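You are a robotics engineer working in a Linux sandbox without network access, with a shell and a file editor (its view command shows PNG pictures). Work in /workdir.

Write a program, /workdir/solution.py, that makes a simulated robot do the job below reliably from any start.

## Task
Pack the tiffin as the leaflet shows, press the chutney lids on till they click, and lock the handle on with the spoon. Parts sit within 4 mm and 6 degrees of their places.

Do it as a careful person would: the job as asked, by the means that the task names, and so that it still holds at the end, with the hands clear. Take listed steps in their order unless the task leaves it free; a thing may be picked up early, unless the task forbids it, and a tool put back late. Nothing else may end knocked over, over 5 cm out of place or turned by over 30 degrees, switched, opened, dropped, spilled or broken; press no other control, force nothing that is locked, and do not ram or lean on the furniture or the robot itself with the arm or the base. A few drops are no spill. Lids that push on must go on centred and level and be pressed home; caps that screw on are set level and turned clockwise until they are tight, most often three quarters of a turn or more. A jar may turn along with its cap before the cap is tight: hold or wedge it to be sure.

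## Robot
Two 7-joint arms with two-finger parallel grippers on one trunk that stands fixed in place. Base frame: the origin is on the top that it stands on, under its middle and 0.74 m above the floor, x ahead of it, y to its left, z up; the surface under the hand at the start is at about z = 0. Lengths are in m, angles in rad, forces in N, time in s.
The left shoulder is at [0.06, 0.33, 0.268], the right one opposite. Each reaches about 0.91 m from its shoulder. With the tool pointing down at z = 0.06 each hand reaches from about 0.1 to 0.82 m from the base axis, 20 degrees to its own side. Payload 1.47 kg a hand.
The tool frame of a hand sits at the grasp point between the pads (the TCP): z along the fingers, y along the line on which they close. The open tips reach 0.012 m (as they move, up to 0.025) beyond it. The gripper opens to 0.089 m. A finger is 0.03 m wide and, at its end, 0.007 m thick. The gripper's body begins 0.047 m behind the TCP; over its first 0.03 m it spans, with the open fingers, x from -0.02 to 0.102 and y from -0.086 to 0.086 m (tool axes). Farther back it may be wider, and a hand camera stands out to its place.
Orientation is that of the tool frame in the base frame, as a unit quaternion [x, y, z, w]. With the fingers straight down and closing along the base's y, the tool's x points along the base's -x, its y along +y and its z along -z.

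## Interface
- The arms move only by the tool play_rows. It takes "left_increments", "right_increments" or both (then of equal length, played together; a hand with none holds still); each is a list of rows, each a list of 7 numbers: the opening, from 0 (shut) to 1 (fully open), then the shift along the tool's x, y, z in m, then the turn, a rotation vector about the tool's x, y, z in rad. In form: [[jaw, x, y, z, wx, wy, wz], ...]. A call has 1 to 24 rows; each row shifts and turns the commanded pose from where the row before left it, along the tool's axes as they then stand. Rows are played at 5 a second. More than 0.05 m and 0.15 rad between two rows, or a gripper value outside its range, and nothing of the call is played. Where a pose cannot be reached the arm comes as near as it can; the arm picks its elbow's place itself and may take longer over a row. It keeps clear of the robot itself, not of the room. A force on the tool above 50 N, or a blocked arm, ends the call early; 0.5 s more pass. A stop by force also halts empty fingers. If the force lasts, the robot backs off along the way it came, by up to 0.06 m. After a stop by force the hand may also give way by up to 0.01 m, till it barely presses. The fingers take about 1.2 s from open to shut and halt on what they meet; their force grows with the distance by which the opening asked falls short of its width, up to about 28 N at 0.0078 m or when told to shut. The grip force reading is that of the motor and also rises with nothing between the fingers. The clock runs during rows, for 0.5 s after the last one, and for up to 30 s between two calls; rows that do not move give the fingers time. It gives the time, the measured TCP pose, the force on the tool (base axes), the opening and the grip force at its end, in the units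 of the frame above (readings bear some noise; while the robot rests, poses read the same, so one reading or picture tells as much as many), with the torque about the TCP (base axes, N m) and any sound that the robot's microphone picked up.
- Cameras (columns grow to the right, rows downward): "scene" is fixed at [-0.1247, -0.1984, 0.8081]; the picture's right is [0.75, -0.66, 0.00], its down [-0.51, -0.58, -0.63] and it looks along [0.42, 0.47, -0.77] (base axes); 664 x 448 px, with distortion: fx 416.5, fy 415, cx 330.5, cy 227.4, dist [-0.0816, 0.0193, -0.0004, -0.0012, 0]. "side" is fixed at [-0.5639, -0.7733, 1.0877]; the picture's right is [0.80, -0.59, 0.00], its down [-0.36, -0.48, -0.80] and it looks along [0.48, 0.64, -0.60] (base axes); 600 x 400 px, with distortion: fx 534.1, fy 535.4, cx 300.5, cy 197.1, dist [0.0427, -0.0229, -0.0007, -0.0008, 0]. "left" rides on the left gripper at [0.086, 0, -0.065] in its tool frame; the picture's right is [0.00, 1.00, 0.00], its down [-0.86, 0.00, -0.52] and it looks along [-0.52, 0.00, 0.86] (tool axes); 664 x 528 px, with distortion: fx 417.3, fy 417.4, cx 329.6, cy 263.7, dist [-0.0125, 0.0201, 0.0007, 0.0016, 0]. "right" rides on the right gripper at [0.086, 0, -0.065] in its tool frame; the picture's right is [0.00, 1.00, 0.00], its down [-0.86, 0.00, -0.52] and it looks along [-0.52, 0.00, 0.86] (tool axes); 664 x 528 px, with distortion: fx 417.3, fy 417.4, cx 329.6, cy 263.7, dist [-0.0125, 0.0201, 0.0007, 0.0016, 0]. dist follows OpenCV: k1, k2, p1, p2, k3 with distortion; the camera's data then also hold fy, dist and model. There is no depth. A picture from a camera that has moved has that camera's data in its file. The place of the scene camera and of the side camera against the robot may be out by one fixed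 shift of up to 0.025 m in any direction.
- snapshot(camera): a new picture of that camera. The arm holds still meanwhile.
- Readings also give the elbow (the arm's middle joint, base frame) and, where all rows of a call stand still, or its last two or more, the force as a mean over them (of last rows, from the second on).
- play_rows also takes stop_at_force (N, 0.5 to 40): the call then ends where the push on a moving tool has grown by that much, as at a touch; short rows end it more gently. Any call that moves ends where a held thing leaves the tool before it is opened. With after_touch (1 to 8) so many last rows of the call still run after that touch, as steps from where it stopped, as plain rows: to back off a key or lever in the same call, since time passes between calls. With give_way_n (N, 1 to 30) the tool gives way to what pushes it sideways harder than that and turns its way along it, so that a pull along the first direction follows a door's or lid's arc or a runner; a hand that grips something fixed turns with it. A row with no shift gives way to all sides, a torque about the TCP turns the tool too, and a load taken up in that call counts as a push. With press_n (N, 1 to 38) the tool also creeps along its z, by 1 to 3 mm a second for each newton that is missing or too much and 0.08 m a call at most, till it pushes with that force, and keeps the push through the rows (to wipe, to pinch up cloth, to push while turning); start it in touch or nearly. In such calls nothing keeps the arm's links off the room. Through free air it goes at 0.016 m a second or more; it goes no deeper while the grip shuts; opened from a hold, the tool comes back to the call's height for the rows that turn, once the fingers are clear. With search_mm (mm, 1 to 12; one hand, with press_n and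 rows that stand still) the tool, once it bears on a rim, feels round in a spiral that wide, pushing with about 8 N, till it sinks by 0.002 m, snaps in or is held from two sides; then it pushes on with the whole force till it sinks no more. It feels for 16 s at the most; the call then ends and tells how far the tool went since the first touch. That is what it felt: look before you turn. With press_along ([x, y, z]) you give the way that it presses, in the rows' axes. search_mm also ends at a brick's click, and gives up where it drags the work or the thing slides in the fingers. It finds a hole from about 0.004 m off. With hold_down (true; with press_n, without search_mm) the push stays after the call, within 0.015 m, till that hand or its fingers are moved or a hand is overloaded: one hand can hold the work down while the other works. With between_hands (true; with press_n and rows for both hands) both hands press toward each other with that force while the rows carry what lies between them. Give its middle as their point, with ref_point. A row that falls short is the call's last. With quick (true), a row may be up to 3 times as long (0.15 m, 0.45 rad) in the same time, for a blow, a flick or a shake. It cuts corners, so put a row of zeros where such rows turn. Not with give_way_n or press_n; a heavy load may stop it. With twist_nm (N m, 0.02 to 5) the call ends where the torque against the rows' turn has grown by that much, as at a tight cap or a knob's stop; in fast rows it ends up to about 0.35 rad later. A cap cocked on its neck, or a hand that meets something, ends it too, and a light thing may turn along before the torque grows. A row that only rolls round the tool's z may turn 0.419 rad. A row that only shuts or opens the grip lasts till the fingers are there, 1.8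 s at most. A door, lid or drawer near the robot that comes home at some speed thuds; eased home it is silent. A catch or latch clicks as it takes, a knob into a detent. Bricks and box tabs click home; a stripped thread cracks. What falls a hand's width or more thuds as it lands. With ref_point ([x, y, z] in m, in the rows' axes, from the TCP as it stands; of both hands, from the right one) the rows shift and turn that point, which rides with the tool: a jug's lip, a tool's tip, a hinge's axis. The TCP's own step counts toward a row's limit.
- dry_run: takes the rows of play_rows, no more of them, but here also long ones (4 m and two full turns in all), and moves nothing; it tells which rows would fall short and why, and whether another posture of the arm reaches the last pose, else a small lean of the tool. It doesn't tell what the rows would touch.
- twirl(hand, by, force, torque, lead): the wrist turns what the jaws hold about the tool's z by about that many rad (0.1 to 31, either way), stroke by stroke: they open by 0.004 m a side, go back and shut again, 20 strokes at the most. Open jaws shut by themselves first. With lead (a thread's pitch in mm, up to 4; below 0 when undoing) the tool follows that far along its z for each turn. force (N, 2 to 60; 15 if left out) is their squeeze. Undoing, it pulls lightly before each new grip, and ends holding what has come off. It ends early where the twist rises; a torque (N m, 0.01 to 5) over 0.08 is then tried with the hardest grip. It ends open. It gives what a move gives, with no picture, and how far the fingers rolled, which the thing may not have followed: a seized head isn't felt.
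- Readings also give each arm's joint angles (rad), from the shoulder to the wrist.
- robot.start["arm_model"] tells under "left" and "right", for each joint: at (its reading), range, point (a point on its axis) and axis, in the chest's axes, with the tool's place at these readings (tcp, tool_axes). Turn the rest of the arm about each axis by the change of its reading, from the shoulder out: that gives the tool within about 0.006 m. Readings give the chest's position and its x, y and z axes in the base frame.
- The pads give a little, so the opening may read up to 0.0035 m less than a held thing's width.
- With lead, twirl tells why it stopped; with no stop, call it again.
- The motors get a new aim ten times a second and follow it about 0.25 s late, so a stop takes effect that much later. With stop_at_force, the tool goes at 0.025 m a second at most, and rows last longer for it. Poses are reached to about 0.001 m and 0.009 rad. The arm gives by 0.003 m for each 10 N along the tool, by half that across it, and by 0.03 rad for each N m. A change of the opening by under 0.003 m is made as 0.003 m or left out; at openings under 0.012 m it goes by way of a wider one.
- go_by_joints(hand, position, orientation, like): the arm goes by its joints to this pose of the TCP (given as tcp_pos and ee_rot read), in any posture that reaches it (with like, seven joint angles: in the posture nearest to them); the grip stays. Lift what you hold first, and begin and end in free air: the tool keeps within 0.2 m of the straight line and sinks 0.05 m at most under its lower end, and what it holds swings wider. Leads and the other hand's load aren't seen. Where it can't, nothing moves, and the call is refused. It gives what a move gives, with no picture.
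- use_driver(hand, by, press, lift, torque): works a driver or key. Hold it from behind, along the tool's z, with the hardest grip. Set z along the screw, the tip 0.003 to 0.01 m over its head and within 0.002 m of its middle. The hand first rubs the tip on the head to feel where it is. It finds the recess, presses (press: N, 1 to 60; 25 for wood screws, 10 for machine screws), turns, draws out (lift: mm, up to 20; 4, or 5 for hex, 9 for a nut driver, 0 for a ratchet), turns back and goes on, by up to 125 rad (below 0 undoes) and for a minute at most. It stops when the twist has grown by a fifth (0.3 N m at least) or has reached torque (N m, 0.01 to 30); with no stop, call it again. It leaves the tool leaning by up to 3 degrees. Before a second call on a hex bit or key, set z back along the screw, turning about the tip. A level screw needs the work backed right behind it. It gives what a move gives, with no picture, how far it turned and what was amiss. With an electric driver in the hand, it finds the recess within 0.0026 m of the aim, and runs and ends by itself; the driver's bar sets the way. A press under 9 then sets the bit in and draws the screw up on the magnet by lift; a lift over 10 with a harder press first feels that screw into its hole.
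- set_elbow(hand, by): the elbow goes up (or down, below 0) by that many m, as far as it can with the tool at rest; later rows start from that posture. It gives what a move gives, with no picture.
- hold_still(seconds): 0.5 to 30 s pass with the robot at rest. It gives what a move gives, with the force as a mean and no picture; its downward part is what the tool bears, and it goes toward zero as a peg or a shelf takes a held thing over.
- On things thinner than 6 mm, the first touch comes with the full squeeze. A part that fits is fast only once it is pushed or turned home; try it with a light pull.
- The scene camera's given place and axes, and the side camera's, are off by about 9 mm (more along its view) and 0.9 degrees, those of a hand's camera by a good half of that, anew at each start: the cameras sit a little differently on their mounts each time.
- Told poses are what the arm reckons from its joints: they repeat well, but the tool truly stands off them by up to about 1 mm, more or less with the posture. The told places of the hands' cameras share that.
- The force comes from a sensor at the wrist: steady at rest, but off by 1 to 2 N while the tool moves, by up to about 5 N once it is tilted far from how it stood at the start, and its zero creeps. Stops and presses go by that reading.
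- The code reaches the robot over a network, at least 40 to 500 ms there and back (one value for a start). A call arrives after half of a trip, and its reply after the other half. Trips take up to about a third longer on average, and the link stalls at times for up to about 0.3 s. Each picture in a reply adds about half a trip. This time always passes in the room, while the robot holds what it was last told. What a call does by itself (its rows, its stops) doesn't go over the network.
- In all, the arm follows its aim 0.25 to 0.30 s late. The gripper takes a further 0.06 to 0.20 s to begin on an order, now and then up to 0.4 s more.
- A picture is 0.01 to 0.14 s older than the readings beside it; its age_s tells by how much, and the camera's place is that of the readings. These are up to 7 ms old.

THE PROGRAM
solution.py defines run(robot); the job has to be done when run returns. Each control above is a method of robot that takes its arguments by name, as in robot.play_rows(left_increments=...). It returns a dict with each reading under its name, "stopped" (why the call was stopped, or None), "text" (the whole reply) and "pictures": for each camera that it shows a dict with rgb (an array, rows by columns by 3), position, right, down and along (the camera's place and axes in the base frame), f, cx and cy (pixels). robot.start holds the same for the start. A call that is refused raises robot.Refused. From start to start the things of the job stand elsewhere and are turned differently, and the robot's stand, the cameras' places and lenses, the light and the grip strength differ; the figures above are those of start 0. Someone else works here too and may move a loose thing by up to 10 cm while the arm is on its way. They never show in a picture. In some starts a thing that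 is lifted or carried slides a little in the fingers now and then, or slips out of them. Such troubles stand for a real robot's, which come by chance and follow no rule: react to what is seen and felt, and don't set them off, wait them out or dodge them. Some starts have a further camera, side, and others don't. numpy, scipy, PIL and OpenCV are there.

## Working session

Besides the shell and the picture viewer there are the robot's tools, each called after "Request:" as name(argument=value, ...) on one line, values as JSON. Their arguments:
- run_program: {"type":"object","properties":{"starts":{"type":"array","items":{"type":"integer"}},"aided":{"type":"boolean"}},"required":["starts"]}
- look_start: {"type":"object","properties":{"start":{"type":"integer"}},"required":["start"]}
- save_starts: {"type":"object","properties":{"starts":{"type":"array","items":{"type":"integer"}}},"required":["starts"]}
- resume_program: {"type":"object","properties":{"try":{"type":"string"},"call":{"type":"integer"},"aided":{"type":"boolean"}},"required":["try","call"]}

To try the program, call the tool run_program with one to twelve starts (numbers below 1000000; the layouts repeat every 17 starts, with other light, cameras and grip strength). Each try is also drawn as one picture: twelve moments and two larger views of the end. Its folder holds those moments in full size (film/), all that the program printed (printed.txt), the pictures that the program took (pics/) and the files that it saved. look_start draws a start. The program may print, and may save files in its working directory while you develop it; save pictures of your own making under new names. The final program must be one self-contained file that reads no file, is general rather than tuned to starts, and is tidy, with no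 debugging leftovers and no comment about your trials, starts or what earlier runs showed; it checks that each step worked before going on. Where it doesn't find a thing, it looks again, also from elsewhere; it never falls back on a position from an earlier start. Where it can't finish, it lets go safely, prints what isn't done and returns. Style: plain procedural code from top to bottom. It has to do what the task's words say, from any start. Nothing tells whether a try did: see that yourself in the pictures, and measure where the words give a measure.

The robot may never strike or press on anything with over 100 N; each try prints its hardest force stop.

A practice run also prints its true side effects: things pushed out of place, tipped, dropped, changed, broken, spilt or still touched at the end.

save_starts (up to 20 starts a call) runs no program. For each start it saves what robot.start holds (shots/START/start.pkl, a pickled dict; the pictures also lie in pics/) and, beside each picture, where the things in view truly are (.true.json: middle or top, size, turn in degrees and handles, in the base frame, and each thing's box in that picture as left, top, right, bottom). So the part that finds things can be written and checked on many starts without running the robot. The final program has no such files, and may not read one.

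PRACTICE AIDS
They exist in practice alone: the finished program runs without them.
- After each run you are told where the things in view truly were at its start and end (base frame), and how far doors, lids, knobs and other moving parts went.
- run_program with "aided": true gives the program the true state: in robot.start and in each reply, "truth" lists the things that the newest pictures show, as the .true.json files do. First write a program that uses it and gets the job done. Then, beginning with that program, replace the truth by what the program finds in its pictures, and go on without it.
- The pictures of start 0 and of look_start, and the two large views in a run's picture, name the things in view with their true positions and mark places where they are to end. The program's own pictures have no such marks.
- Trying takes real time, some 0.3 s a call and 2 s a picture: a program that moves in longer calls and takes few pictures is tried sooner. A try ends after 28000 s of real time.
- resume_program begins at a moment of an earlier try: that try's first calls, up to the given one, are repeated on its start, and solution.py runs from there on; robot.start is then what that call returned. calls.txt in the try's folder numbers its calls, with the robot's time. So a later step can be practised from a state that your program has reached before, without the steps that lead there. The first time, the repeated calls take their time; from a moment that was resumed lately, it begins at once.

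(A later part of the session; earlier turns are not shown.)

```bash
cd /workdir && wc -l src/* && cat src/m9_act.py
```

```text
   59 src/dbg.py
   78 src/m0_head.py
  217 src/m1_arm.py
   99 src/m2_move.py
  186 src/m3_pics.py
   86 src/m4_shapes.py
  186 src/m5_fit.py
   71 src/m6_look.py
  120 src/m7_parts.py
  208 src/m8_plan.py
  498 src/m9_act.py
 1808 total


# ---------------------------------------------------------------- keeping track of the parts

def hulls_of(kind, pose):
    return [moved(pose, np.vstack([ring(radius, 0), ring(radius, top)]) + (x, y, 0))
            for x, y, radius, top in SHAPES[kind]["plan"]]


def past_the_stack(part, pictures):
    """The pictures without what the stack's wall and uprights hide of a part."""
    carrier, top = state["parts"]["carrier"], top_vessel()
    uprights = [] if part is carrier else [moved(carrier["pose"], upright * MM) for upright in UPRIGHTS]
    walls = [] if top is carrier or top is part else [(top["pose"], top["form"]["top"] - MM)]
    return [dict(masked(picture, uprights), walls=walls) for picture in pictures]


def locate(part, pictures, shift, rise=0.0):
    """A standing part's pose, or None if the pictures do not show it near its known place."""
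    form, views = part["form"], past_the_stack(part, pictures)
    pose = fit(form, part["pose"], views, level_spread(form, shift, rise))
    score = edge_score(form, pose, views)
    if part["tint"] != "steel" or not part["packed"]:
        score *= min(1, 2.5 * tint_score(form, part["tint"], pose, views))
    note("track", part["name"], round(score, 2), "moved", (untwist(inverse(part["pose"]) @ pose) * 1000).round(1), "true", off_truth(part, pose), state["tag"])  #DBG
    return pose if score > 0.35 else None


def track(part, pictures, shift, rise=0.0):
    """Brings a standing part's pose up to date; False if it is not there."""
    pose = locate(part, pictures, shift, rise)
    if pose is not None:
        relocate(part, pose)
    return pose is not None


def look_at(hand, spot, distance, headings):
    """A picture of a spot from near each of some headings."""
    pictures = []
    for wanted in headings:
        near = wanted + np.array([0, 25, -25, 50, -50, 75, -75]) * DEG
        pictures += look_from(hand, [eye_on(spot, distance + more, heading, pitch)
                                     for more, pitch in ((0, 0), (0.05, 0), (0.05, 0.25), (0.05, -0.3)) for heading in near])
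    return pictures


def inspect_stack(hand):
    """Measures the carrier and what lies open in it from two sides, and searches for whatever is missing."""
    carrier, top = state["parts"]["carrier"], top_vessel()
    take_over(hand)
    for _ in range(3):
        state["tag"] = "inspect"  #DBG
        sides = sorted(yaw_of(carrier["pose"]) + np.array([90, -90]) * DEG, key=lambda side: np.cos(side - yaw_of(tool_now(hand))))
        pictures = look_at(hand, moved(carrier["pose"], (0, 0, 0.07)), 0.255, sides)
        if track(carrier, pictures, 1.5 * MM, 0.7 * MM) and (top is carrier or track(top, pictures, 1.5 * MM, 0.7 * MM)):
            break
        find_again(top, hand)
    else:
        return False
    state["measured by"] = hand
    lidded = [part["host"] for part in open_parts()]
    for part in open_parts():
        if part["name"] in lidded:
            continue
        shift, rise = (1.5 if part["tint"] == "steel" else 3) * MM, 0.7 * MM * (part["host"] != top["name"])
        if not (track(part, pictures, shift, rise) or track(part, pictures, 7 * MM)):
            part["packed"] = False
            if not find_again(part, hand):
                return False
        elif part["kind"] == "lid":
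            state["parts"][part["host"]]["pose"] = part["pose"] @ inverse(part["place"])
    return True


def find_again(part, hand):
    """Looks for a part that is not where it was: round its last place first, then all over the table."""
    last, room, carrier, top = part["pose"], state["room"], state["parts"]["carrier"], top_vessel()
    state["tag"] = "search"  #DBG
    for phase in range(3):
        if phase:
            pictures = [picture for side in (OTHER[hand], hand) for picture in survey(side, 2 * phase)]
            box = (0.0, room["front"], room["left"] - 1.15, room["left"])
        else:
            pictures = look_at(hand, last[:3, 3], 0.36, yaw_of(tool_now(hand)) + np.array([180, 60, -60]) * DEG)
            box = box_round(last, 0.14)
        levels = [(box, last[2, 3])] if part is top else [(box, floor) for floor in {0, RESTS_AT.get(part["kind"], 0)}]
        if part["tint"] != "steel":
            levels.append((box_round(top["pose"], 0.04), top["pose"][2, 3] + 6 * MM))
        others = [other for other in known_parts((part["name"],)) if not other["packed"]] + open_parts() * (part is not top)
        views = pictures if part is top else past_the_stack(part, pictures)
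        sightings = [sighting for level in levels for sighting in detect(part["kind"], part["tint"], views, *level, 6)]
        for score, pose in sorted(sightings, key=lambda sighting: -sighting[0]):
            note("search", part["name"], phase, round(score, 2), pose[:3, 3], off_truth(part, pose), level=int(score < 0.45))  #DBG
            if score > 0.45 and not overlaps(part["kind"], pose, others):
                if part is top:
                    pose = pose @ at(yaw=np.pi * (pose[:3, 0] @ last[:3, 0] < 0))
                    part, pose = carrier, pose @ inverse(last) @ carrier["pose"]
                relocate(part, pose)
                return True
    return False


# ---------------------------------------------------------------- picking up and setting down

def take_over(hand):
    state["at work"] = hand
    return park(OTHER[hand])


def reach(hand, joints):
    """Travels to a posture with an empty hand; one that cannot be reached is left out of later plans."""
    arrived = travel(hand, joints)
    if not arrived:
        state["refused"].append((hand, joints))
    return arrived


def within_reach(hand, tools):
    """Whether the robot would let the tool glide from where it is through some poses."""
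    poses = [state["aim"][hand]] + tools
    rows = [[state["jaw"][hand] / FULL_OPEN, *untwist(inverse(a) @ b)] for a, b in zip(poses, poses[1:])]
    possible = "fall short" not in call("dry_run", **{hand + "_increments": rows})["text"]
    if not possible:
        state["refused"].append((hand, joints_now(hand)))
    return possible


def rehearse(part, plan):
    """Goes a plan's way backward with the empty hand, so that it meets with no refusal once it holds the part."""
    hand, seat = plan["hand"], target_of(part, plan)
    route = find_route(hand, plan["over_part"], plan["over_seat"], plan["laden"], surroundings(hand, (part["name"],)),
                       part["kind"] != "spoon")
    if not route:
        note("no laden route", part["name"], level=0)  #DBG
        state["refused"] += [(hand, plan["over_part"]), (hand, plan["over_seat"])]
        return False
    plan["route"] = [plan["over_part"]] + route
    set_jaw(hand, plan["wide"])
    return (reach(hand, plan["over_seat"])
            and within_reach(hand, [pose @ plan["tool"] for pose in way_in(part, plan["tool"], seat, plan["spot"] is None)])
            and all(reach(hand, joints) for joints in plan["route"][-2::-1])
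            and within_reach(hand, [part["pose"] @ plan["pick_turn"] @ plan["tool"]]))


def target_of(part, plan):
    return (seat_of(part) if plan["spot"] is None else plan["spot"]) @ plan["seat_turn"]


def rise_to(hand, height):
    aim = state["aim"][hand]
    return glide(hand, raised(aim, max(height - aim[2, 3], 3 * MM)))


def height_of(hand, joints):
    return joint_frames(hand, joints)[7][2, 3]


def withdraw(hand, opening, joints):
    """Opens the fingers and lifts the tool to the height that it has in a posture."""
    set_jaw(hand, opening)
    rise_to(hand, height_of(hand, joints))


def squeeze(part, plan):
    """Shuts the fingers, on food no further than it takes to bear; False if they are not on the part then."""
    hand, soft = plan["hand"], part["kind"] in FOOD
    for notch in np.arange(4) + min(part["misses"], 2) if soft else [0]:
        set_jaw(hand, plan["loose"])
        set_jaw(hand, plan["tight"] - 0.8 * MM * notch, MM * soft)
        note("grip", state["jaw"][hand], opening_now(hand), state["now"][hand + "_grasp_force"], force_now(hand))  #DBG
        if state["now"][hand + "_grasp_force"] > 1:
            return abs(opening_now(hand) - plan["width"]) < 3 * MM
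    return False


def pick_up(part, plan):
    """Looks at the part under the hand and shuts the fingers on it; False if that fails."""
    hand = plan["hand"]
    set_jaw(hand, plan["wide"])
    glide(hand, raised(part["pose"] @ plan["tool"], 0.056))
    state["tag"] = "pick " + part["name"]  #DBG
    pose = locate(part, [take_picture(hand)], (1 if part["packed"] else 4) * MM)
    if pose is None:
        part["lost"] = not part["packed"]
        return False
    if not part["packed"]:
        part["pose"] = pose
    low = part["pose"] @ plan["tool"]
    if glide(hand, raised(low, 0.035)) and not glide(hand, low, 2.5 * MM, 4):
        glide(hand, raised(tool_now(hand), 1.5 * MM))
    if (tool_now(hand) - low)[2, 3] < 3.5 * MM and squeeze(part, plan):
        return True
    state["refused"].append((hand, plan["over_part"]))
    return False


def steady(laddu, plan):
    """Lets a laddu go just over its plate, so that it rolls onto its steady side there and not in the tin."""
    return all(pick_up(laddu, plan) and glide(plan["hand"], raised(state["aim"][plan["hand"]], 8 * MM)) for _ in range(2))


def held_form(part, hand):
    """A part's shape in the fingers, which squash a roll."""
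    form = part["form"]
    return dict(form, bodies=[form["bodies"][0] * (1, opening_now(hand) / 0.028, 1)]) if part["kind"] == "roll" else form


def fit_held(form, picture, held, play):
    """The score and the pose in the tool frame with which a picture shows a held part, within some play of a pose."""
    tool = picture["tool"]
    pose = fit(form, tool @ held, [picture], np.multiply(play, [MM] * 3 + [DEG] * 3), tool @ PINCH)
    return edge_score(form, pose, [picture]), inverse(tool) @ pose


def fit_gripped(part, plan, picture):
    play = PLAY_IN_GRIP.get(part["kind"], PLAY_IN_GRIP["tin"])
    return fit_held(held_form(part, plan["hand"]), picture, inverse(plan["tool"]), play)


def measure_hold(part, plan):
    """Finds out how a part sits in the fingers. Gives the picture past the part, or None if they have lost it."""
    hand, form, first = plan["hand"], held_form(part, plan["hand"]), plan["first seen"]
    state["tag"] = "hold " + part["name"]  #DBG
    picture, by_sight = take_picture(hand), part["kind"] in ("spoon", "pot", "lid")
    firm = fit_gripped(part, plan, picture) if by_sight else (edge_score(form, picture["tool"] @ first, [picture]), first)
    slid = fit_held(form, picture, first, SLIDE_IN_GRIP)
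    score, seen = slid if slid[0] > firm[0] + 0.12 else firm
    note("hold", part["name"], round(firm[0], 2), round(slid[0], 2), "off grip", (untwist(plan["tool"] @ seen) * 1000).round(1), "slid", (untwist(inverse(PINCH) @ slid[1] @ inverse(first) @ PINCH) * 1000).round(1), "true", off_truth(part, picture["tool"] @ inverse(plan["tool"])), opening_now(hand))  #DBG
    if score < 0.35 or abs(opening_now(hand) - plan["width"]) > 3.3 * MM:
        return None
    plan["held"] = seen if by_sight else seen @ inverse(plan["tool"] @ first)
    return masked(picture, hulls_of(part["kind"], picture["tool"] @ seen))


def take_aim(part, plan):
    """Measures the held part and its seat in one picture; False if either is not there."""
    picture, host = measure_hold(part, plan), state["parts"][part["host"]]
    if picture is None or plan["spot"] is not None:
        return picture is not None
    return locate(host, [picture], MM) is not None if host["kind"] == "carrier" else track(host, [picture], 0.7 * MM)


def tool_over_seat(part, plan, height):
    """The tool pose that holds a part that far over its seat."""
    return raised(target_of(part, plan), height) @ inverse(plan["held"])


def deliver(part, plan):
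    """Lifts a gripped part, carries it along the plan's route and seats it; False if it is lost or stopped on the way."""
    hand = plan["hand"]
    state["slipped at"], part["packed"], plan["held"] = None, False, inverse(plan["tool"])
    glide(hand, raised(state["aim"][hand], 6 * MM))
    plan["first seen"] = fit_gripped(part, plan, take_picture(hand))[1]
    rise_to(hand, height_of(hand, plan["over_part"]))
    if not all(travel(hand, joints, part["name"], plan["laden"]) for joints in plan["route"][1:]):
        return False
    if part["kind"] == "spoon" and plan["spot"] is None:
        return thread_spoon(part, plan)
    for _ in range(2):
        if lower(part, plan):
            return True
        rise_to(hand, height_of(hand, plan["over_seat"]))
    return False


def put_back(part, plan):
    """Returns a part that could not be seated to where it was taken from, or else sets it down where the hand is."""
    hand, slipped_at = plan["hand"], state["slipped at"]
    if opening_now(hand) > plan["width"] - 3.3 * MM:
        low = raised(part["pose"], 0.01 if part["kind"] in FOOD else -3 * MM) @ inverse(plan["held"])
        if not (travel(hand, plan["over_part"], part["name"], plan["laden"]) and glide(hand, raised(low, 0.04), stop=4)):
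            low = raised(state["aim"][hand], (low - state["aim"][hand])[2, 3])
        glide(hand, low, MM, 2)
    if slipped_at is not None:
        part["pose"] = at(*(slipped_at @ plan["held"])[:2, 3])
    part["lost"] = True
    withdraw(hand, plan["loose"], plan["over_part"])


def set_down(part, plan):
    """Feels a held part down onto its seat; where it catches on the way, it is tried again a little to each side."""
    hand, final, steel = plan["hand"], plan["spot"] is None, part["tint"] == "steel"
    drop, lead = drop_of(part, plan["tool"]) * final, np.zeros(2)
    for aside in HOPS:
        low = tool_over_seat(part, plan, drop)
        start = (state["aim"][hand] - low)[2, 3]
        stages = [start - 3 * MM, *np.arange(start - 6 * MM, 0.02, -0.019 if steel else -0.2), 0.016, 0.013, 0.010]
        for height in [height for height in stages if height <= stages[0]]:
            if not glide(hand, at(*(aside + lead), height) @ low, (0.8 if steel else 2) * MM, 2.2):
                break
            # The arm stops a little beside its aim, so the aim is made to lead by as much.
            lead += 0.6 * (aside + (low - tool_now(hand))[:2, 3])
        else:
            glide(hand, at(*(aside + lead), 0 if drop else -3.5 * MM) @ low, 0.6 * MM, 2)
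        short = (tool_now(hand) - low)[2, 3]
        note("lowered", part["name"], (aside * 1000).round(1), round(short * 1000, 1), "at", ((tool_now(hand) - low)[:2, 3] * 1000).round(1), "lead", (lead * 1000).round(1), force_now(hand), state["now"][hand + "_torque"])  #DBG
        if short < (9 if not final else 4.5 if part["kind"] == "lid" else 2.8) * MM:
            return True
        glide(hand, raised(state["aim"][hand], 0.011), 2 * MM)
        if steel and measure_hold(part, plan) is None:
            break
    return False


def lower(part, plan):
    """Lowers a held part onto its seat; False if it is lost or stopped on the way."""
    hand = plan["hand"]
    height = (state["aim"][hand] - tool_over_seat(part, plan, 0))[2, 3]
    for height in [height] + [0.047] * bool(part["tint"] != "steel" and height > 0.06):
        if not (glide(hand, tool_over_seat(part, plan, height)) and take_aim(part, plan)
                and glide(hand, tool_over_seat(part, plan, height))):
            return False
    return set_down(part, plan)


def offset_of(part):
    """The level way from a packed part to its seat; for a lid, that of its pot."""
    part = state["parts"][part["host"]] if part["kind"] == "lid" else part
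    return (seat_of(part) - part["pose"])[:2, 3]


def move_part(part, plan):
    """Carries a plan out. What is packed already is only shifted, except for a lid that has not clicked."""
    hand = plan["hand"]
    part["pose"] = part["pose"] @ plan["pick_turn"]
    if not ((part["kind"] != "laddu" or part["packed"] or steady(part, plan)) and pick_up(part, plan)):
        withdraw(hand, plan["wide"], plan["over_part"])
        return False
    if part["packed"] and (part["kind"] != "lid" or part["clicked"]):
        glide(hand, at(*offset_of(part), 0.7 * MM) @ tool_now(hand), 0.7 * MM, 2.5)
    elif not deliver(part, plan):
        state["tag"] = "failed"; take_picture(plan["hand"]); note("FAILED", part["name"], off_truth(part, seat_of(part)), level=0)  #DBG
        put_back(part, plan)
        part["misses"] += 1
        return False
    withdraw(hand, plan["loose"], plan["over_seat"])
    part.update(pose=target_of(part, dict(plan, seat_turn=at())), packed=plan["spot"] is None)
    state["refused"] = state["refused"][-4:]
    return True


def is_seated(part):
    """Whether a part is packed and needs no setting right."""
    if not part["packed"] or (part["kind"] == "lid" and not part["clicked"]):
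        return False
    movable = part["kind"] in ("pot", "lid", "laddu", "spoon") and part["name"] not in [other["host"] for other in open_parts()]
    return not movable or np.linalg.norm(offset_of(part)) < part["play"]


def try_to_seat(part):
    """Makes one attempt at taking a part to its place; False if there is no way left to try."""
    for _ in range(20):
        plan = choose_plan(part)
        note("plan", part["name"], round(plan["cost"], 1), plan.get("hand"), plan.get("over_part"), plan.get("over_seat"), plan.get("spot") is not None)  #DBG
        if plan["cost"] == np.inf:
            break
        if state["measured by"] != plan["hand"] and plan["spot"] is None:
            if not inspect_stack(plan["hand"]):
                break
        elif take_over(plan["hand"]) and rehearse(part, plan):
            state["heard"] = []
            if move_part(part, plan) and part["packed"] and part["kind"] == "lid" and not part["clicked"]:
                part["clicked"] = any(clicked() or press_home(part) for _ in range(3))
            return True
    return False


def clicked():
    return any("snap" in sound or "click" in sound for sound in state["heard"])


def press_home(lid):
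    """Presses on a lid with shut fingers, harder step by step, until it clicks."""
    plan = plan_press(lid)
    if plan["cost"] == np.inf:
        return False
    hand = plan["hand"]
    take_over(hand)
    set_jaw(hand, 0)
    if not reach(hand, plan["over"]):
        return False
    height = state["aim"][hand][2, 3]
    if glide(hand, raised(plan["low"], 6 * MM), 2.5 * MM, 5):
        glide(hand, raised(plan["low"], -3 * MM), 0.6 * MM, 2.5)
        touch, here, free, give = state["aim"][hand], tool_now(hand), force_now(hand), np.zeros(2)
        note("touch", ((here - plan["low"])[:3, 3] * 1000).round(1), tilt_of(plan["low"]))  #DBG
        for _ in range(18):
            drift, push = (tool_now(hand) - here)[:3, 3], force_now(hand) - free
            note("press", push, (drift * 1000).round(1), (untwist(inverse(here) @ tool_now(hand))[3:] / DEG).round(1))  #DBG
            if clicked() or push[2] > 39 or drift[2] < -5 * MM:
                break
            # The loaded arm bends sideways as well; the aim leads against that, so that the pot is not dragged.
            error = drift[:2] - 0.15 * MM * push[:2]
            give += 0.4 * error
            aim = state["aim"][hand]
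            if not play(hand, [untwist(inverse(aim) @ at(*(-give - 0.7 * error), -2.3 * MM) @ aim).tolist()]):
                break
        back = untwist(inverse(state["aim"][hand]) @ raised(touch, 3 * MM))
        play(hand, [(back / 8).tolist()] * 8)
    rise_to(hand, height)
    return clicked()


def thread_spoon(part, plan):
    """Slides the held spoon through both uprights; where its tip butts, it is tried a little higher or lower."""
    def tool_at(out, up=1.5 * MM):
        return seat_of(part) @ at(out, 0, up) @ inverse(plan["held"])

    hand = plan["hand"]
    for out in (SPOON_RUN, SPOON_RUN - 4 * MM):
        if not (glide(hand, tool_at(out, 12 * MM), stop=3) and take_aim(part, plan)):
            return False
    for face in (0.0645, -0.0615):
        out, measured = face + 0.094 - part["place"][0, 3], plan["held"]
        for droop, swerve in [(0.3, 0), (1.8, 0), (-1.2, 0), (3.3, 0), (-2.7, 0), (4.8, 0), (6.3, 0), (2, 3), (2, -3)]:
            plan["held"] = measured @ BOWL @ twist(np.array([0, 0, 0, 0, -droop, swerve]) / 167) @ inverse(BOWL)
            glide(hand, tool_at(out + 3 * MM), 4 * MM, 4)
            through = glide(hand, tool_at(out - 9 * MM), 0.8 * MM, 1.5)
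            note("poke", face, droop, swerve, through, force_now(hand), off_truth(part, tool_now(hand) @ plan["held"]))  #DBG
            if through:
                break
            glide(hand, at(*seat_of(part)[:3, 0] * 6 * MM) @ state["aim"][hand])
        else:
            glide(hand, tool_at(SPOON_RUN + 4 * MM))
            return False
    glide(hand, tool_at(0, 0.5 * MM), MM, 2)
    return True


def pack(part):
    """Takes a part to its place and sees to it that it, and all else that lies open in the carrier, sits right."""
    state["refused"] = []
    for _ in range(16):
        amiss = next((other for other in [part] + open_parts() if not is_seated(other)), None)
        if amiss is None:
            return True
        amiss["play"] += 0.3 * MM * amiss["packed"]
        if try_to_seat(amiss):
            if (amiss.pop("lost", False) and not find_again(amiss, state["at work"])) or not inspect_stack(state["at work"]):
                break
        elif amiss["packed"] and amiss["play"] < np.inf:
            amiss["play"] = np.inf
            note("no way", amiss["name"], level=-1)  #DBG
        else:
            break
        note(amiss["name"], state["at work"][0], "seen", (untwist(inverse(seat_of(amiss)) @ amiss["pose"]) * 1000).round(1)[:3], "true", true_in_carrier(amiss), level=0)  #DBG
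    return False


def choose_spoon_side():
    """Turns the carrier's frame so that the spoon goes in from the end that is easier to reach."""
    parts = state["parts"]
    carrier, spoon, costs = parts["carrier"], parts["spoon"], []
    state["parts"] = {"carrier": carrier, "spoon": spoon}
    for _ in range(2):
        carrier["pose"] = carrier["pose"] @ at(yaw=np.pi)
        cost = make_plan(spoon, seat_of(spoon))["cost"]
        costs.append((cost if cost < np.inf else 10 + plan_relay(spoon)["cost"], carrier["pose"]))
    carrier["pose"] = min(costs, key=lambda pair: pair[0])[1]
    state["parts"] = parts


def find_everything():
    """Measures the room, the cameras' mounts and all the parts; False if one stays missing."""
    pictures, used = look_round_the_room(), 0
    for phase in range(4):
        for hand in HANDS:
            pictures += survey(hand, phase)
            calibrate(hand, pictures)
        if find_parts(pictures[used:]):
            posts = posts_of_things(())
            state["room"].update(bare=measure_room(pictures)["bare"], clutter=(posts[:, 1] - posts[:, 2]).min() - 0.13)
            return True
        used = len(pictures)
    return False


def run(robot):
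    state.clear()
    state.update({"robot": robot, "now": dict(robot.start), "refused": [], "at work": "right", "measured by": None,
                  "mount": dict.fromkeys(HANDS, np.zeros(6)), "balance": dict.fromkeys(HANDS, np.ones(3)),
                  "jaw": dict.fromkeys(HANDS, FULL_OPEN), "heard": [], "chance": np.random.default_rng(0)})
    state["aim"] = {hand: tool_now(hand) for hand in HANDS}
    state["parts"] = {name: {"name": name, "kind": kind, "tint": tint, "form": SHAPES[kind], "host": host,
                             "place": at(*np.multiply(place, MM)), "pose": None, "packed": kind == "carrier",
                             "clicked": False, "misses": 0, "play": 1.8 * MM}
                      for name, kind, tint, host, place in LEAFLET}
    waiting = list(state["parts"].values())[1:]
    if find_everything():
        choose_spoon_side()
        while waiting and pack(waiting[0]):
            waiting.pop(0)
    else:
        print("Not found:", ", ".join(name for name, part in state["parts"].items() if part["pose"] is None))
    for hand in (state["at work"], OTHER[state["at work"]]):
        park(hand)
    waiting += [part for part in known_parts() if part["packed"] and np.linalg.norm(offset_of(part)) > TOLERANCE]
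    print("Not in place: " + ", ".join(part["name"] for part in waiting) if waiting else "The tiffin is packed and locked.")
```

```bash
cd /workdir && cat src/m8_plan.py src/m7_parts.py
```

```text
# ---------------------------------------------------------------- choosing grips

def grip(tools, wide, tight, width, loose, lowest=0.0):
    """How a kind of part is handled (lengths in mm).

    tools: tool poses in the part's frame; wide, tight, loose: the openings with which it is approached, held
    and let go; width: what the jaws read on it; lowest: how high the dividers keep the TCP over its seat.
    """
    return {"tools": tools, "wide": wide * MM, "tight": tight * MM, "width": width * MM, "loose": loose * MM,
            "lowest": lowest * MM}


def rim_grips(height):
    return [at(yaw=turn * DEG) @ tool_down(0, 57.35 * MM, height * MM, heading)
            for turn in (0, 15, -15, 30, -30) for heading in (0, np.pi)]


def middle_grips(height, shifts, pitch=0):
    """Grips across a part's middle, shifted along the pads, and pitched about the fingertips."""
    return [tool_down(0, 0, (height - 24) * MM, 0, pitch * DEG) @ at(shift * MM, 0, -24 * MM) for shift in shifts]


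BOWL = at(73 * MM, 0, 4.5 * MM)
GRIPS = {
    "two-part tin": grip(rim_grips(53), 25, 0, 4.4, 16),
    "four-part tin": grip(rim_grips(53), 25, 0, 4.4, 16),
    "cover": grip(rim_grips(35.5), 22, 0, 4.4, 14),
    "handle": grip([tool_down(0, 0, 56 * MM, np.pi / 2)], 36, 0, 13.6, 26),
    "spoon": grip([BOWL @ tool_down(heading=np.pi, pitch=pitch * DEG) @ at(-along * MM, 0, -depth * MM)
                   for pitch, along, depth in ((18, 0, 16), (35, 0, 16), (18, 11.5, 22))], 42, 18, 27.6, 36),
    "roll": grip(middle_grips(33.5, (0, 8, -4, -8, 16)), 42, 25.2, 24.2, 30.5, lowest=44.2),
    "laddu": grip(middle_grips(36, (8, -8, 10, -10)), 48, 30, 30.7, 36, lowest=44.2),
    "packed laddu": grip(middle_grips(44.2, (6, -6, 10, -10)), 32.3, 26, 26, 32.3),
    "packed pot": grip(middle_grips(44.5, (-2, 2)), 44, 34.5, 38.8, 44),
    "pot": grip(middle_grips(38, (-2, 2)) + middle_grips(39, (-5, 0), 12), 54, 34.5, 38.3, 44),
    "lid": grip(middle_grips(26.5, (-3, 3)) + middle_grips(27, (-7, -3), 12), 58, 38, 44.8, 50),
}
SPOON_RUN = 0.152
# The middle of the pads, and how far (mm, degrees) a held part may lie off its planned pose about that.
PINCH = at(z=0.015)
PLAY_IN_GRIP = {"tin": (2, 1, 1, 1, 2, 1), "laddu": (2, 1, 1, 0, 0, 0), "roll": (2, 1, 1, 0, 2, 1), "pot": (2, 1, 0.7, 0.3, 1, 0),
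                "lid": (2, 1, 0.7, 0.3, 1, 0), "spoon": (0.6, 0.3, 0.2, 0.3, 1, 1)}
SLIDE_IN_GRIP = (0.8, 0.2, 4, 0.1, 1.5, 0.1)
HOPS = [MM * radius * np.array([np.cos(angle), np.sin(angle)]) for radius, count in ((0, 1), (1, 7), (2, 11))
        for angle in np.arange(count) * 4 * np.pi / count]


def slab(x_from, x_to, y_from, y_to, z):
    """Points 3 mm apart or less all over a level rectangle that is given in mm."""
    sides = [np.linspace(low, high, int((high - low) / 3) + 2) for low, high in ((x_from, x_to), (y_from, y_to))]
    return np.array(list(itertools.product(*sides, [z]))) * MM


def grips_of(part):
    return GRIPS.get("packed " * part["packed"] + part["kind"], GRIPS[part["kind"]])


def hand_points(opening):
    """Points all over the underside of the gripper and its camera, in the tool frame."""
    half, tip = opening / 2 / MM, tip_reach(opening) / MM
    links = slab(-9, 9, half + 14, half + 50, tip)
    links[:, 2] -= np.interp(links[:, 1] / MM - half, (13, 19.5, 33, 50), (33, 43, 55, 72)) * MM
    corners = np.array(list(itertools.product((-15, 15), [half + 7], tip - np.arange(0, 45, 3)))) * MM
    finger = np.vstack([slab(-15, 15, half, half + 7, tip), slab(-9, 9, half + 7, half + 13, tip - 10), corners, links])
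    return np.vstack([finger, finger * (1, -1, 1), slab(-23, 32, -51, 51, -47), slab(72, 106, -12, 12, -65),
                      slab(32, 72, -5, 5, -80), slab(-55, -23, -16, 16, -80), ring(45, -100) * MM])


def crowding(points, ignore):
    """A cost for how tight it is for a hand whose underside has these points; infinite if it does not fit."""
    near = [part for part in known_parts(ignore) if np.linalg.norm(part["pose"][:2, 3] - points[0, :2]) < 0.25]
    gap = min([gap_to_part(part, points) for part in near] + [0.02])
    if min(gap, points[:, 2].min()) < 0.7 * MM:
        return np.inf
    room = state["room"]
    covered = sample(np.float32(~room["bare"]), (points[:, :2] - ROOM_BOX[::2]) / ROOM_STEP)
    unsure = (points[:, 2] < 0.02) * 3 + (points[:, 1] < room["clutter"] + 0.13) * (points[:, 2] < 0.19)
    return 0.004 / gap + (covered * unsure).sum() / 400


def turns_of(part, step):
    """The turns about its own upright after which a part is the same; a round part turns in steps."""
    return [at(yaw=yaw) for yaw in np.arange(0, 2 * np.pi - 0.01, part["form"]["period"] or step)]


def drop_of(part, tool):
    """How far over its seat a part has to be let go."""
    return max(grips_of(part)["lowest"] - tool[2, 3], 0)


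def way_in(part, tool, seat, final):
    """The poses of a part from where it sets out for a seat to where it is let go."""
    if not final:
        return [raised(seat, 0.06), seat]
    if part["kind"] == "spoon":
        return [seat @ at(SPOON_RUN + 0.004, 0, 0.015), seat @ at(SPOON_RUN), seat]
    return [raised(seat, UPRIGHT_TOP + 0.012 - seat[2, 3]), raised(seat, drop_of(part, tool))]


def pick_options(part, tool):
    """Ways (cost, turn of the part, tool poses) to take a part with a grip."""
    points, options = hand_points(grips_of(part)["wide"]), []
    for turn in turns_of(part, 15 * DEG):
        low = part["pose"] @ turn @ tool
        cost = crowding(moved(low, points), (part["name"],))
        if part["packed"] and part["kind"] == "laddu":
            cost += 400 * abs(low[:3, 0] @ (seat_of(part) - part["pose"])[:3, 3])
        options.append((cost + 0.5, turn, [raised(low, 0.06), low]))
        options.append((cost, turn, [raised(low, max(0.06, UPRIGHT_TOP + 0.012 - part["pose"][2, 3])), low]))
    return options


def place_options(part, tool, seat, final):
    """Ways (cost, turn of the seat, tool poses) to set a part down with a grip."""
    points, options = hand_points(grips_of(part)["loose"]), []
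    for turn in turns_of(part, (3 if final else 15) * DEG):
        tools = [pose @ tool for pose in way_in(part, tool, seat @ turn, final)]
        cost = 0 if part["kind"] == "spoon" else crowding(moved(tools[-1], points), (part["name"],))
        options.append((cost, turn, tools))
    return options


def best_approach(hand, stance, options, tool_balls, ignore, limit):
    """The cheapest option that an arm can do for less than limit: (cost, turn, first posture)."""
    around = surroundings(hand, ignore, state["parked"][OTHER[hand]])
    best = (np.inf, None, None)
    for cost, turn, tools in sorted(options, key=lambda option: option[0]):
        if cost >= min(limit, best[0]):
            break
        for effort, joints in postures(hand, stance, tools, tool_balls, (around[0], around[1][:0])):
            if cost + effort < best[0] and clearance(hand, joints, tool_balls, around) > 4 * MM:
                best = (cost + effort, turn, joints)
    return best


def preference(hand, stance):
    return 0.3 * (hand != state["at work"]) + 1.5 * (stance != STANCES[0])


def make_plan(part, seat, final=True):
    """The hand and the grip with which a part is best taken to a seat; the cost is infinite if there is none."""
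    style, name, best = grips_of(part), part["name"], {"cost": np.inf}
    for index, tool in enumerate(style["tools"]):
        picks, places = pick_options(part, tool), place_options(part, tool, seat, final)
        laden = np.vstack([hand_balls(style["width"]), part_balls(name, inverse(tool))])
        for stance, hand in itertools.product(STANCES, HANDS):
            cost = 0.25 * (index // 2) + preference(hand, stance)
            place = best_approach(hand, stance, places, laden, (name,), best["cost"] - cost)
            pick = best_approach(hand, stance, picks, hand_balls(style["wide"]), (), min(99, best["cost"]) - cost - place[0])
            if cost + place[0] + pick[0] < best["cost"]:
                best = dict(style, cost=cost + place[0] + pick[0], hand=hand, tool=tool, laden=laden, spot=None if final else seat,
                            pick_turn=pick[1], over_part=pick[2], seat_turn=place[1], over_seat=place[2])
    return best


def plan_press(lid):
    """The hand, the tool pose and the posture over it with which shut fingers best press on a lid's middle."""
    best = {"cost": np.inf}
    for pitch, shift in ((0, 0), (12, -15)):
        tool = tool_down(z=lid["form"]["top"], pitch=pitch * DEG) @ at(shift * MM, 0, -tip_reach(0))
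        lows = [lid["pose"] @ turn @ tool for turn in turns_of(lid, 6 * DEG)]
        options = [(crowding(moved(low, hand_points(0)), (lid["name"], lid["host"])) + 0.1 * pitch, low,
                    [raised(low, UPRIGHT_TOP + 0.04 - low[2, 3]), low]) for low in lows]
        for stance, hand in itertools.product(STANCES, HANDS):
            bias = preference(hand, stance)
            cost, low, joints = best_approach(hand, stance, options, hand_balls(0), (), best["cost"] - bias)
            if cost + bias < best["cost"]:
                best = {"cost": cost + bias, "hand": hand, "low": low, "over": joints}
    return best


def plan_relay(part):
    """A plan that sets a part down on a free spot from which it can be taken to its seat."""
    room, middle = state["room"], state["parts"]["carrier"]["pose"]
    free = np.float32(ndimage.distance_transform_edt(room["bare"]) * ROOM_STEP)
    spots = [at(x, y, 0, yaw) for x in np.arange(0.2, 0.5, 0.04) for y in np.arange(-0.2, 0.45, 0.04)
             for yaw in np.arange(0, part["form"]["period"] + 0.01, np.pi / 4)]
    others, tried, best = posts_of_things((part["name"],)) * (1, 1, 1, 0), [part["pose"]], {"cost": np.inf}
    for spot in sorted(spots, key=lambda spot: apart(spot, at(0.4, middle[1, 3] / 2))):
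        posts = posts_of(part["kind"], spot) * (1, 1, 1, 0)
        gap = min((sample(free, (posts[:, :2] - ROOM_BOX[::2]) / ROOM_STEP) - posts[:, 2]).min(),
                  gap_between(posts[:, [0, 1, 3, 2]], others[:, [0, 1, 3, 2]]))
        if gap < 0.015 or any(apart(spot, other) < 0.05 and abs(yaw_of(spot) - yaw_of(other)) < 0.1 for other in tried):
            continue
        tried.append(spot)
        onward = make_plan(dict(part, pose=spot), seat_of(part))["cost"]
        plan = make_plan(part, spot, final=False) if onward < best["cost"] else best
        if plan["cost"] + onward < best["cost"]:
            best = dict(plan, cost=plan["cost"] + onward)
        if len(tried) >= (4 if best["cost"] < np.inf else 30):
            break
    return best


def choose_plan(part):
    """A plan for a part or, failing that, for one just like it; else one that first sets it down somewhere better."""
    plan = make_plan(part, seat_of(part))
    if part["packed"]:
        return plan
    for twin in known_parts((part["name"],)):
        if plan["cost"] == np.inf and not twin["packed"] and (twin["kind"], twin["tint"]) == (part["kind"], part["tint"]):
            part["pose"], twin["pose"] = twin["pose"], part["pose"]
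            plan = make_plan(part, seat_of(part))
    if plan["cost"] == np.inf or len(state["refused"]) > 8:
        return min(plan, plan_relay(part), key=lambda choice: choice["cost"])
    return plan


# ---------------------------------------------------------------- the parts and their places

# In the leaflet's order: name, kind, tint, the part that it goes onto, and its place on that in mm.
LEAFLET = (
    ("carrier", "carrier", "steel", "carrier", (0, 0, 0)),
    ("lower tin", "two-part tin", "steel", "carrier", (0, 0, 4)),
    ("first roll", "roll", "yellow", "lower tin", (0, 19, 6)),
    ("second roll", "roll", "yellow", "lower tin", (0, -19, 6)),
    ("middle tin", "two-part tin", "steel", "carrier", (0, 0, 48)),
    ("red pot", "pot", "red", "middle tin", (0, 28.5, 6)),
    ("green pot", "pot", "green", "middle tin", (0, -28.5, 6)),
    ("red lid", "lid", "red", "red pot", (0, 0, 21)),
    ("green lid", "lid", "green", "green pot", (0, 0, 21)),
    ("upper tin", "four-part tin", "steel", "carrier", (0, 0, 92)),
    ("first laddu", "laddu", "orange", "upper tin", (22, 22, 6)),
    ("second laddu", "laddu", "orange", "upper tin", (-22, -22, 6)),
    ("third laddu", "laddu", "orange", "upper tin", (-22, 22, 6)),
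    ("fourth laddu", "laddu", "orange", "upper tin", (22, -22, 6)),
    ("cover", "cover", "steel", "carrier", (0, 0, 136)),
    ("handle", "handle", "steel", "carrier", (0, 0, 154)),
    ("spoon", "spoon", "steel", "carrier", (15.7, 0, 157.6)),
)
RESTS_AT = {"roll": 4 * MM, "laddu": 4 * MM, "spoon": 16 * MM}
FOOD = ("roll", "laddu")
VESSELS = ("two-part tin", "four-part tin", "cover")
UPRIGHT_TOP = 179 * MM
TOLERANCE = 4 * MM


def posts_of(kind, pose):
    """Upright cylinders (x, y, radius, top) that cover a part."""
    plan = SHAPES[kind]["plan"]
    if kind == "carrier":
        plan = np.vstack([plan, list(itertools.product((0.063, -0.063), (0.005, -0.005), [0.005], [UPRIGHT_TOP]))])
    return np.insert(moved(pose, plan[:, [0, 1, 3]]), 2, plan[:, 2], axis=1)


def known_parts(ignore=()):
    return [part for name, part in state["parts"].items() if name not in ignore and part["pose"] is not None]


def posts_of_things(ignore):
    return np.vstack([np.zeros((0, 4))] + [posts_of(part["kind"], part["pose"]) for part in known_parts(ignore)])


def part_balls(name, pose):
    """Small balls that cover the underside and the upper edges of a part."""
    points = np.vstack([ring(max(radius * share - 4 * MM, MM), z)[::4 if radius * share > 0.05 else 12] + (x, y, 0)
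                        for x, y, radius, top in state["parts"][name]["form"]["plan"]
                        for share, z in [(1, 4 * MM)] + [(0.5, 4 * MM)] * int(radius > 0.03) + [(1, top)] * int(top > 0.04)])
    return np.c_[moved(pose, points), np.full(len(points), 5 * MM)]


def gap_to_part(part, points):
    """How near some points come to a part. Room above it counts threefold."""
    x, y, z = moved(inverse(part["pose"]), points).T
    kind, plan, radius = part["kind"], part["form"]["plan"], np.hypot(x, y)
    above = 3 * (z - part["form"]["top"])
    if kind in VESSELS:
        gaps = [(abs(radius - 58.5 * MM) - 1.5 * MM, above), (abs(abs(x) - 64 * MM) - 4 * MM, abs(y) - 12 * MM, above)]
        dividers = {"two-part tin": [y], "four-part tin": [x, y], "cover": []}[kind]
        gaps += [(abs(across) - MM, radius - 57 * MM, 3 * (z - 24.5 * MM)) for across in dividers]
    elif kind == "laddu":
        gaps = [(np.hypot(radius, np.maximum(z - 14.5 * MM, 0)) - 16.3 * MM,)]
    else:
        gaps = [(np.hypot(x - post[0], y - post[1]) - post[2], 3 * (z - post[3])) for post in plan]
    if kind == "carrier":
        gaps.append((abs(abs(x) - 63 * MM) - 1.5 * MM, abs(y) - 9 * MM, z - UPRIGHT_TOP))
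    return min(np.max(sides, axis=0).min() for sides in gaps)


def overlaps(kind, pose, others):
    """Whether a part in this pose would share its room with one of the others."""
    mine, low = posts_of(kind, pose), pose[2, 3]
    for other in others:
        posts = posts_of(other["kind"], other["pose"])
        reach = mine[:, None, 2] + posts[:, 2] - np.linalg.norm(mine[:, None, :2] - posts[:, :2], axis=2)
        if reach.max() > 12 * MM and abs(low - other["pose"][2, 3]) < 0.03:
            return True
    return False


def find_parts(pictures):
    """Gives each missing part the best sighting that is left for it, the plainest first; True once none is missing."""
    parts, room = state["parts"].values(), state["room"]
    looks = [(part["kind"], part["tint"]) for part in parts]
    box = (0.03, room["front"], room["left"] - 1.1, room["left"])
    sightings = [(score, pose, look) for look in dict.fromkeys(looks)
                 for score, pose in detect(*look, pictures, box, RESTS_AT.get(look[0], 0), looks.count(look) + 3)]
    for score, pose, look in sorted(sightings, key=lambda sighting: -sighting[0]):
        wanting = [part for part in parts if part["pose"] is None and (part["kind"], part["tint"]) == look]
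        if wanting and score > 0.42 and not overlaps(look[0], pose, known_parts()):
            wanting[0]["pose"] = pose
            note("found", wanting[0]["name"], round(score, 2), pose[:3, 3], round(yaw_of(pose) / DEG, 1), level=2)  #DBG
    return len(known_parts()) == len(parts)


def seat_of(part):
    return state["parts"][part["host"]]["pose"] @ part["place"]


def top_vessel():
    """The tin or cover that was last put into the carrier, or else the carrier."""
    return [part for part in state["parts"].values() if part["packed"] and part["kind"] in VESSELS + ("carrier",)][-1]


def open_parts():
    """The packed parts that no tin covers yet."""
    names = list(state["parts"])
    return [state["parts"][name] for name in names[names.index(top_vessel()["name"]) + 1:] if state["parts"][name]["packed"]]


def relocate(part, pose):
    """Notes a part's new pose; what is packed onto it goes along."""
    change, part["pose"] = pose @ inverse(part["pose"]), pose
    for other in state["parts"].values():
        if other["packed"] and other["host"] == part["name"] and other is not part:
            relocate(other, change @ other["pose"])
```

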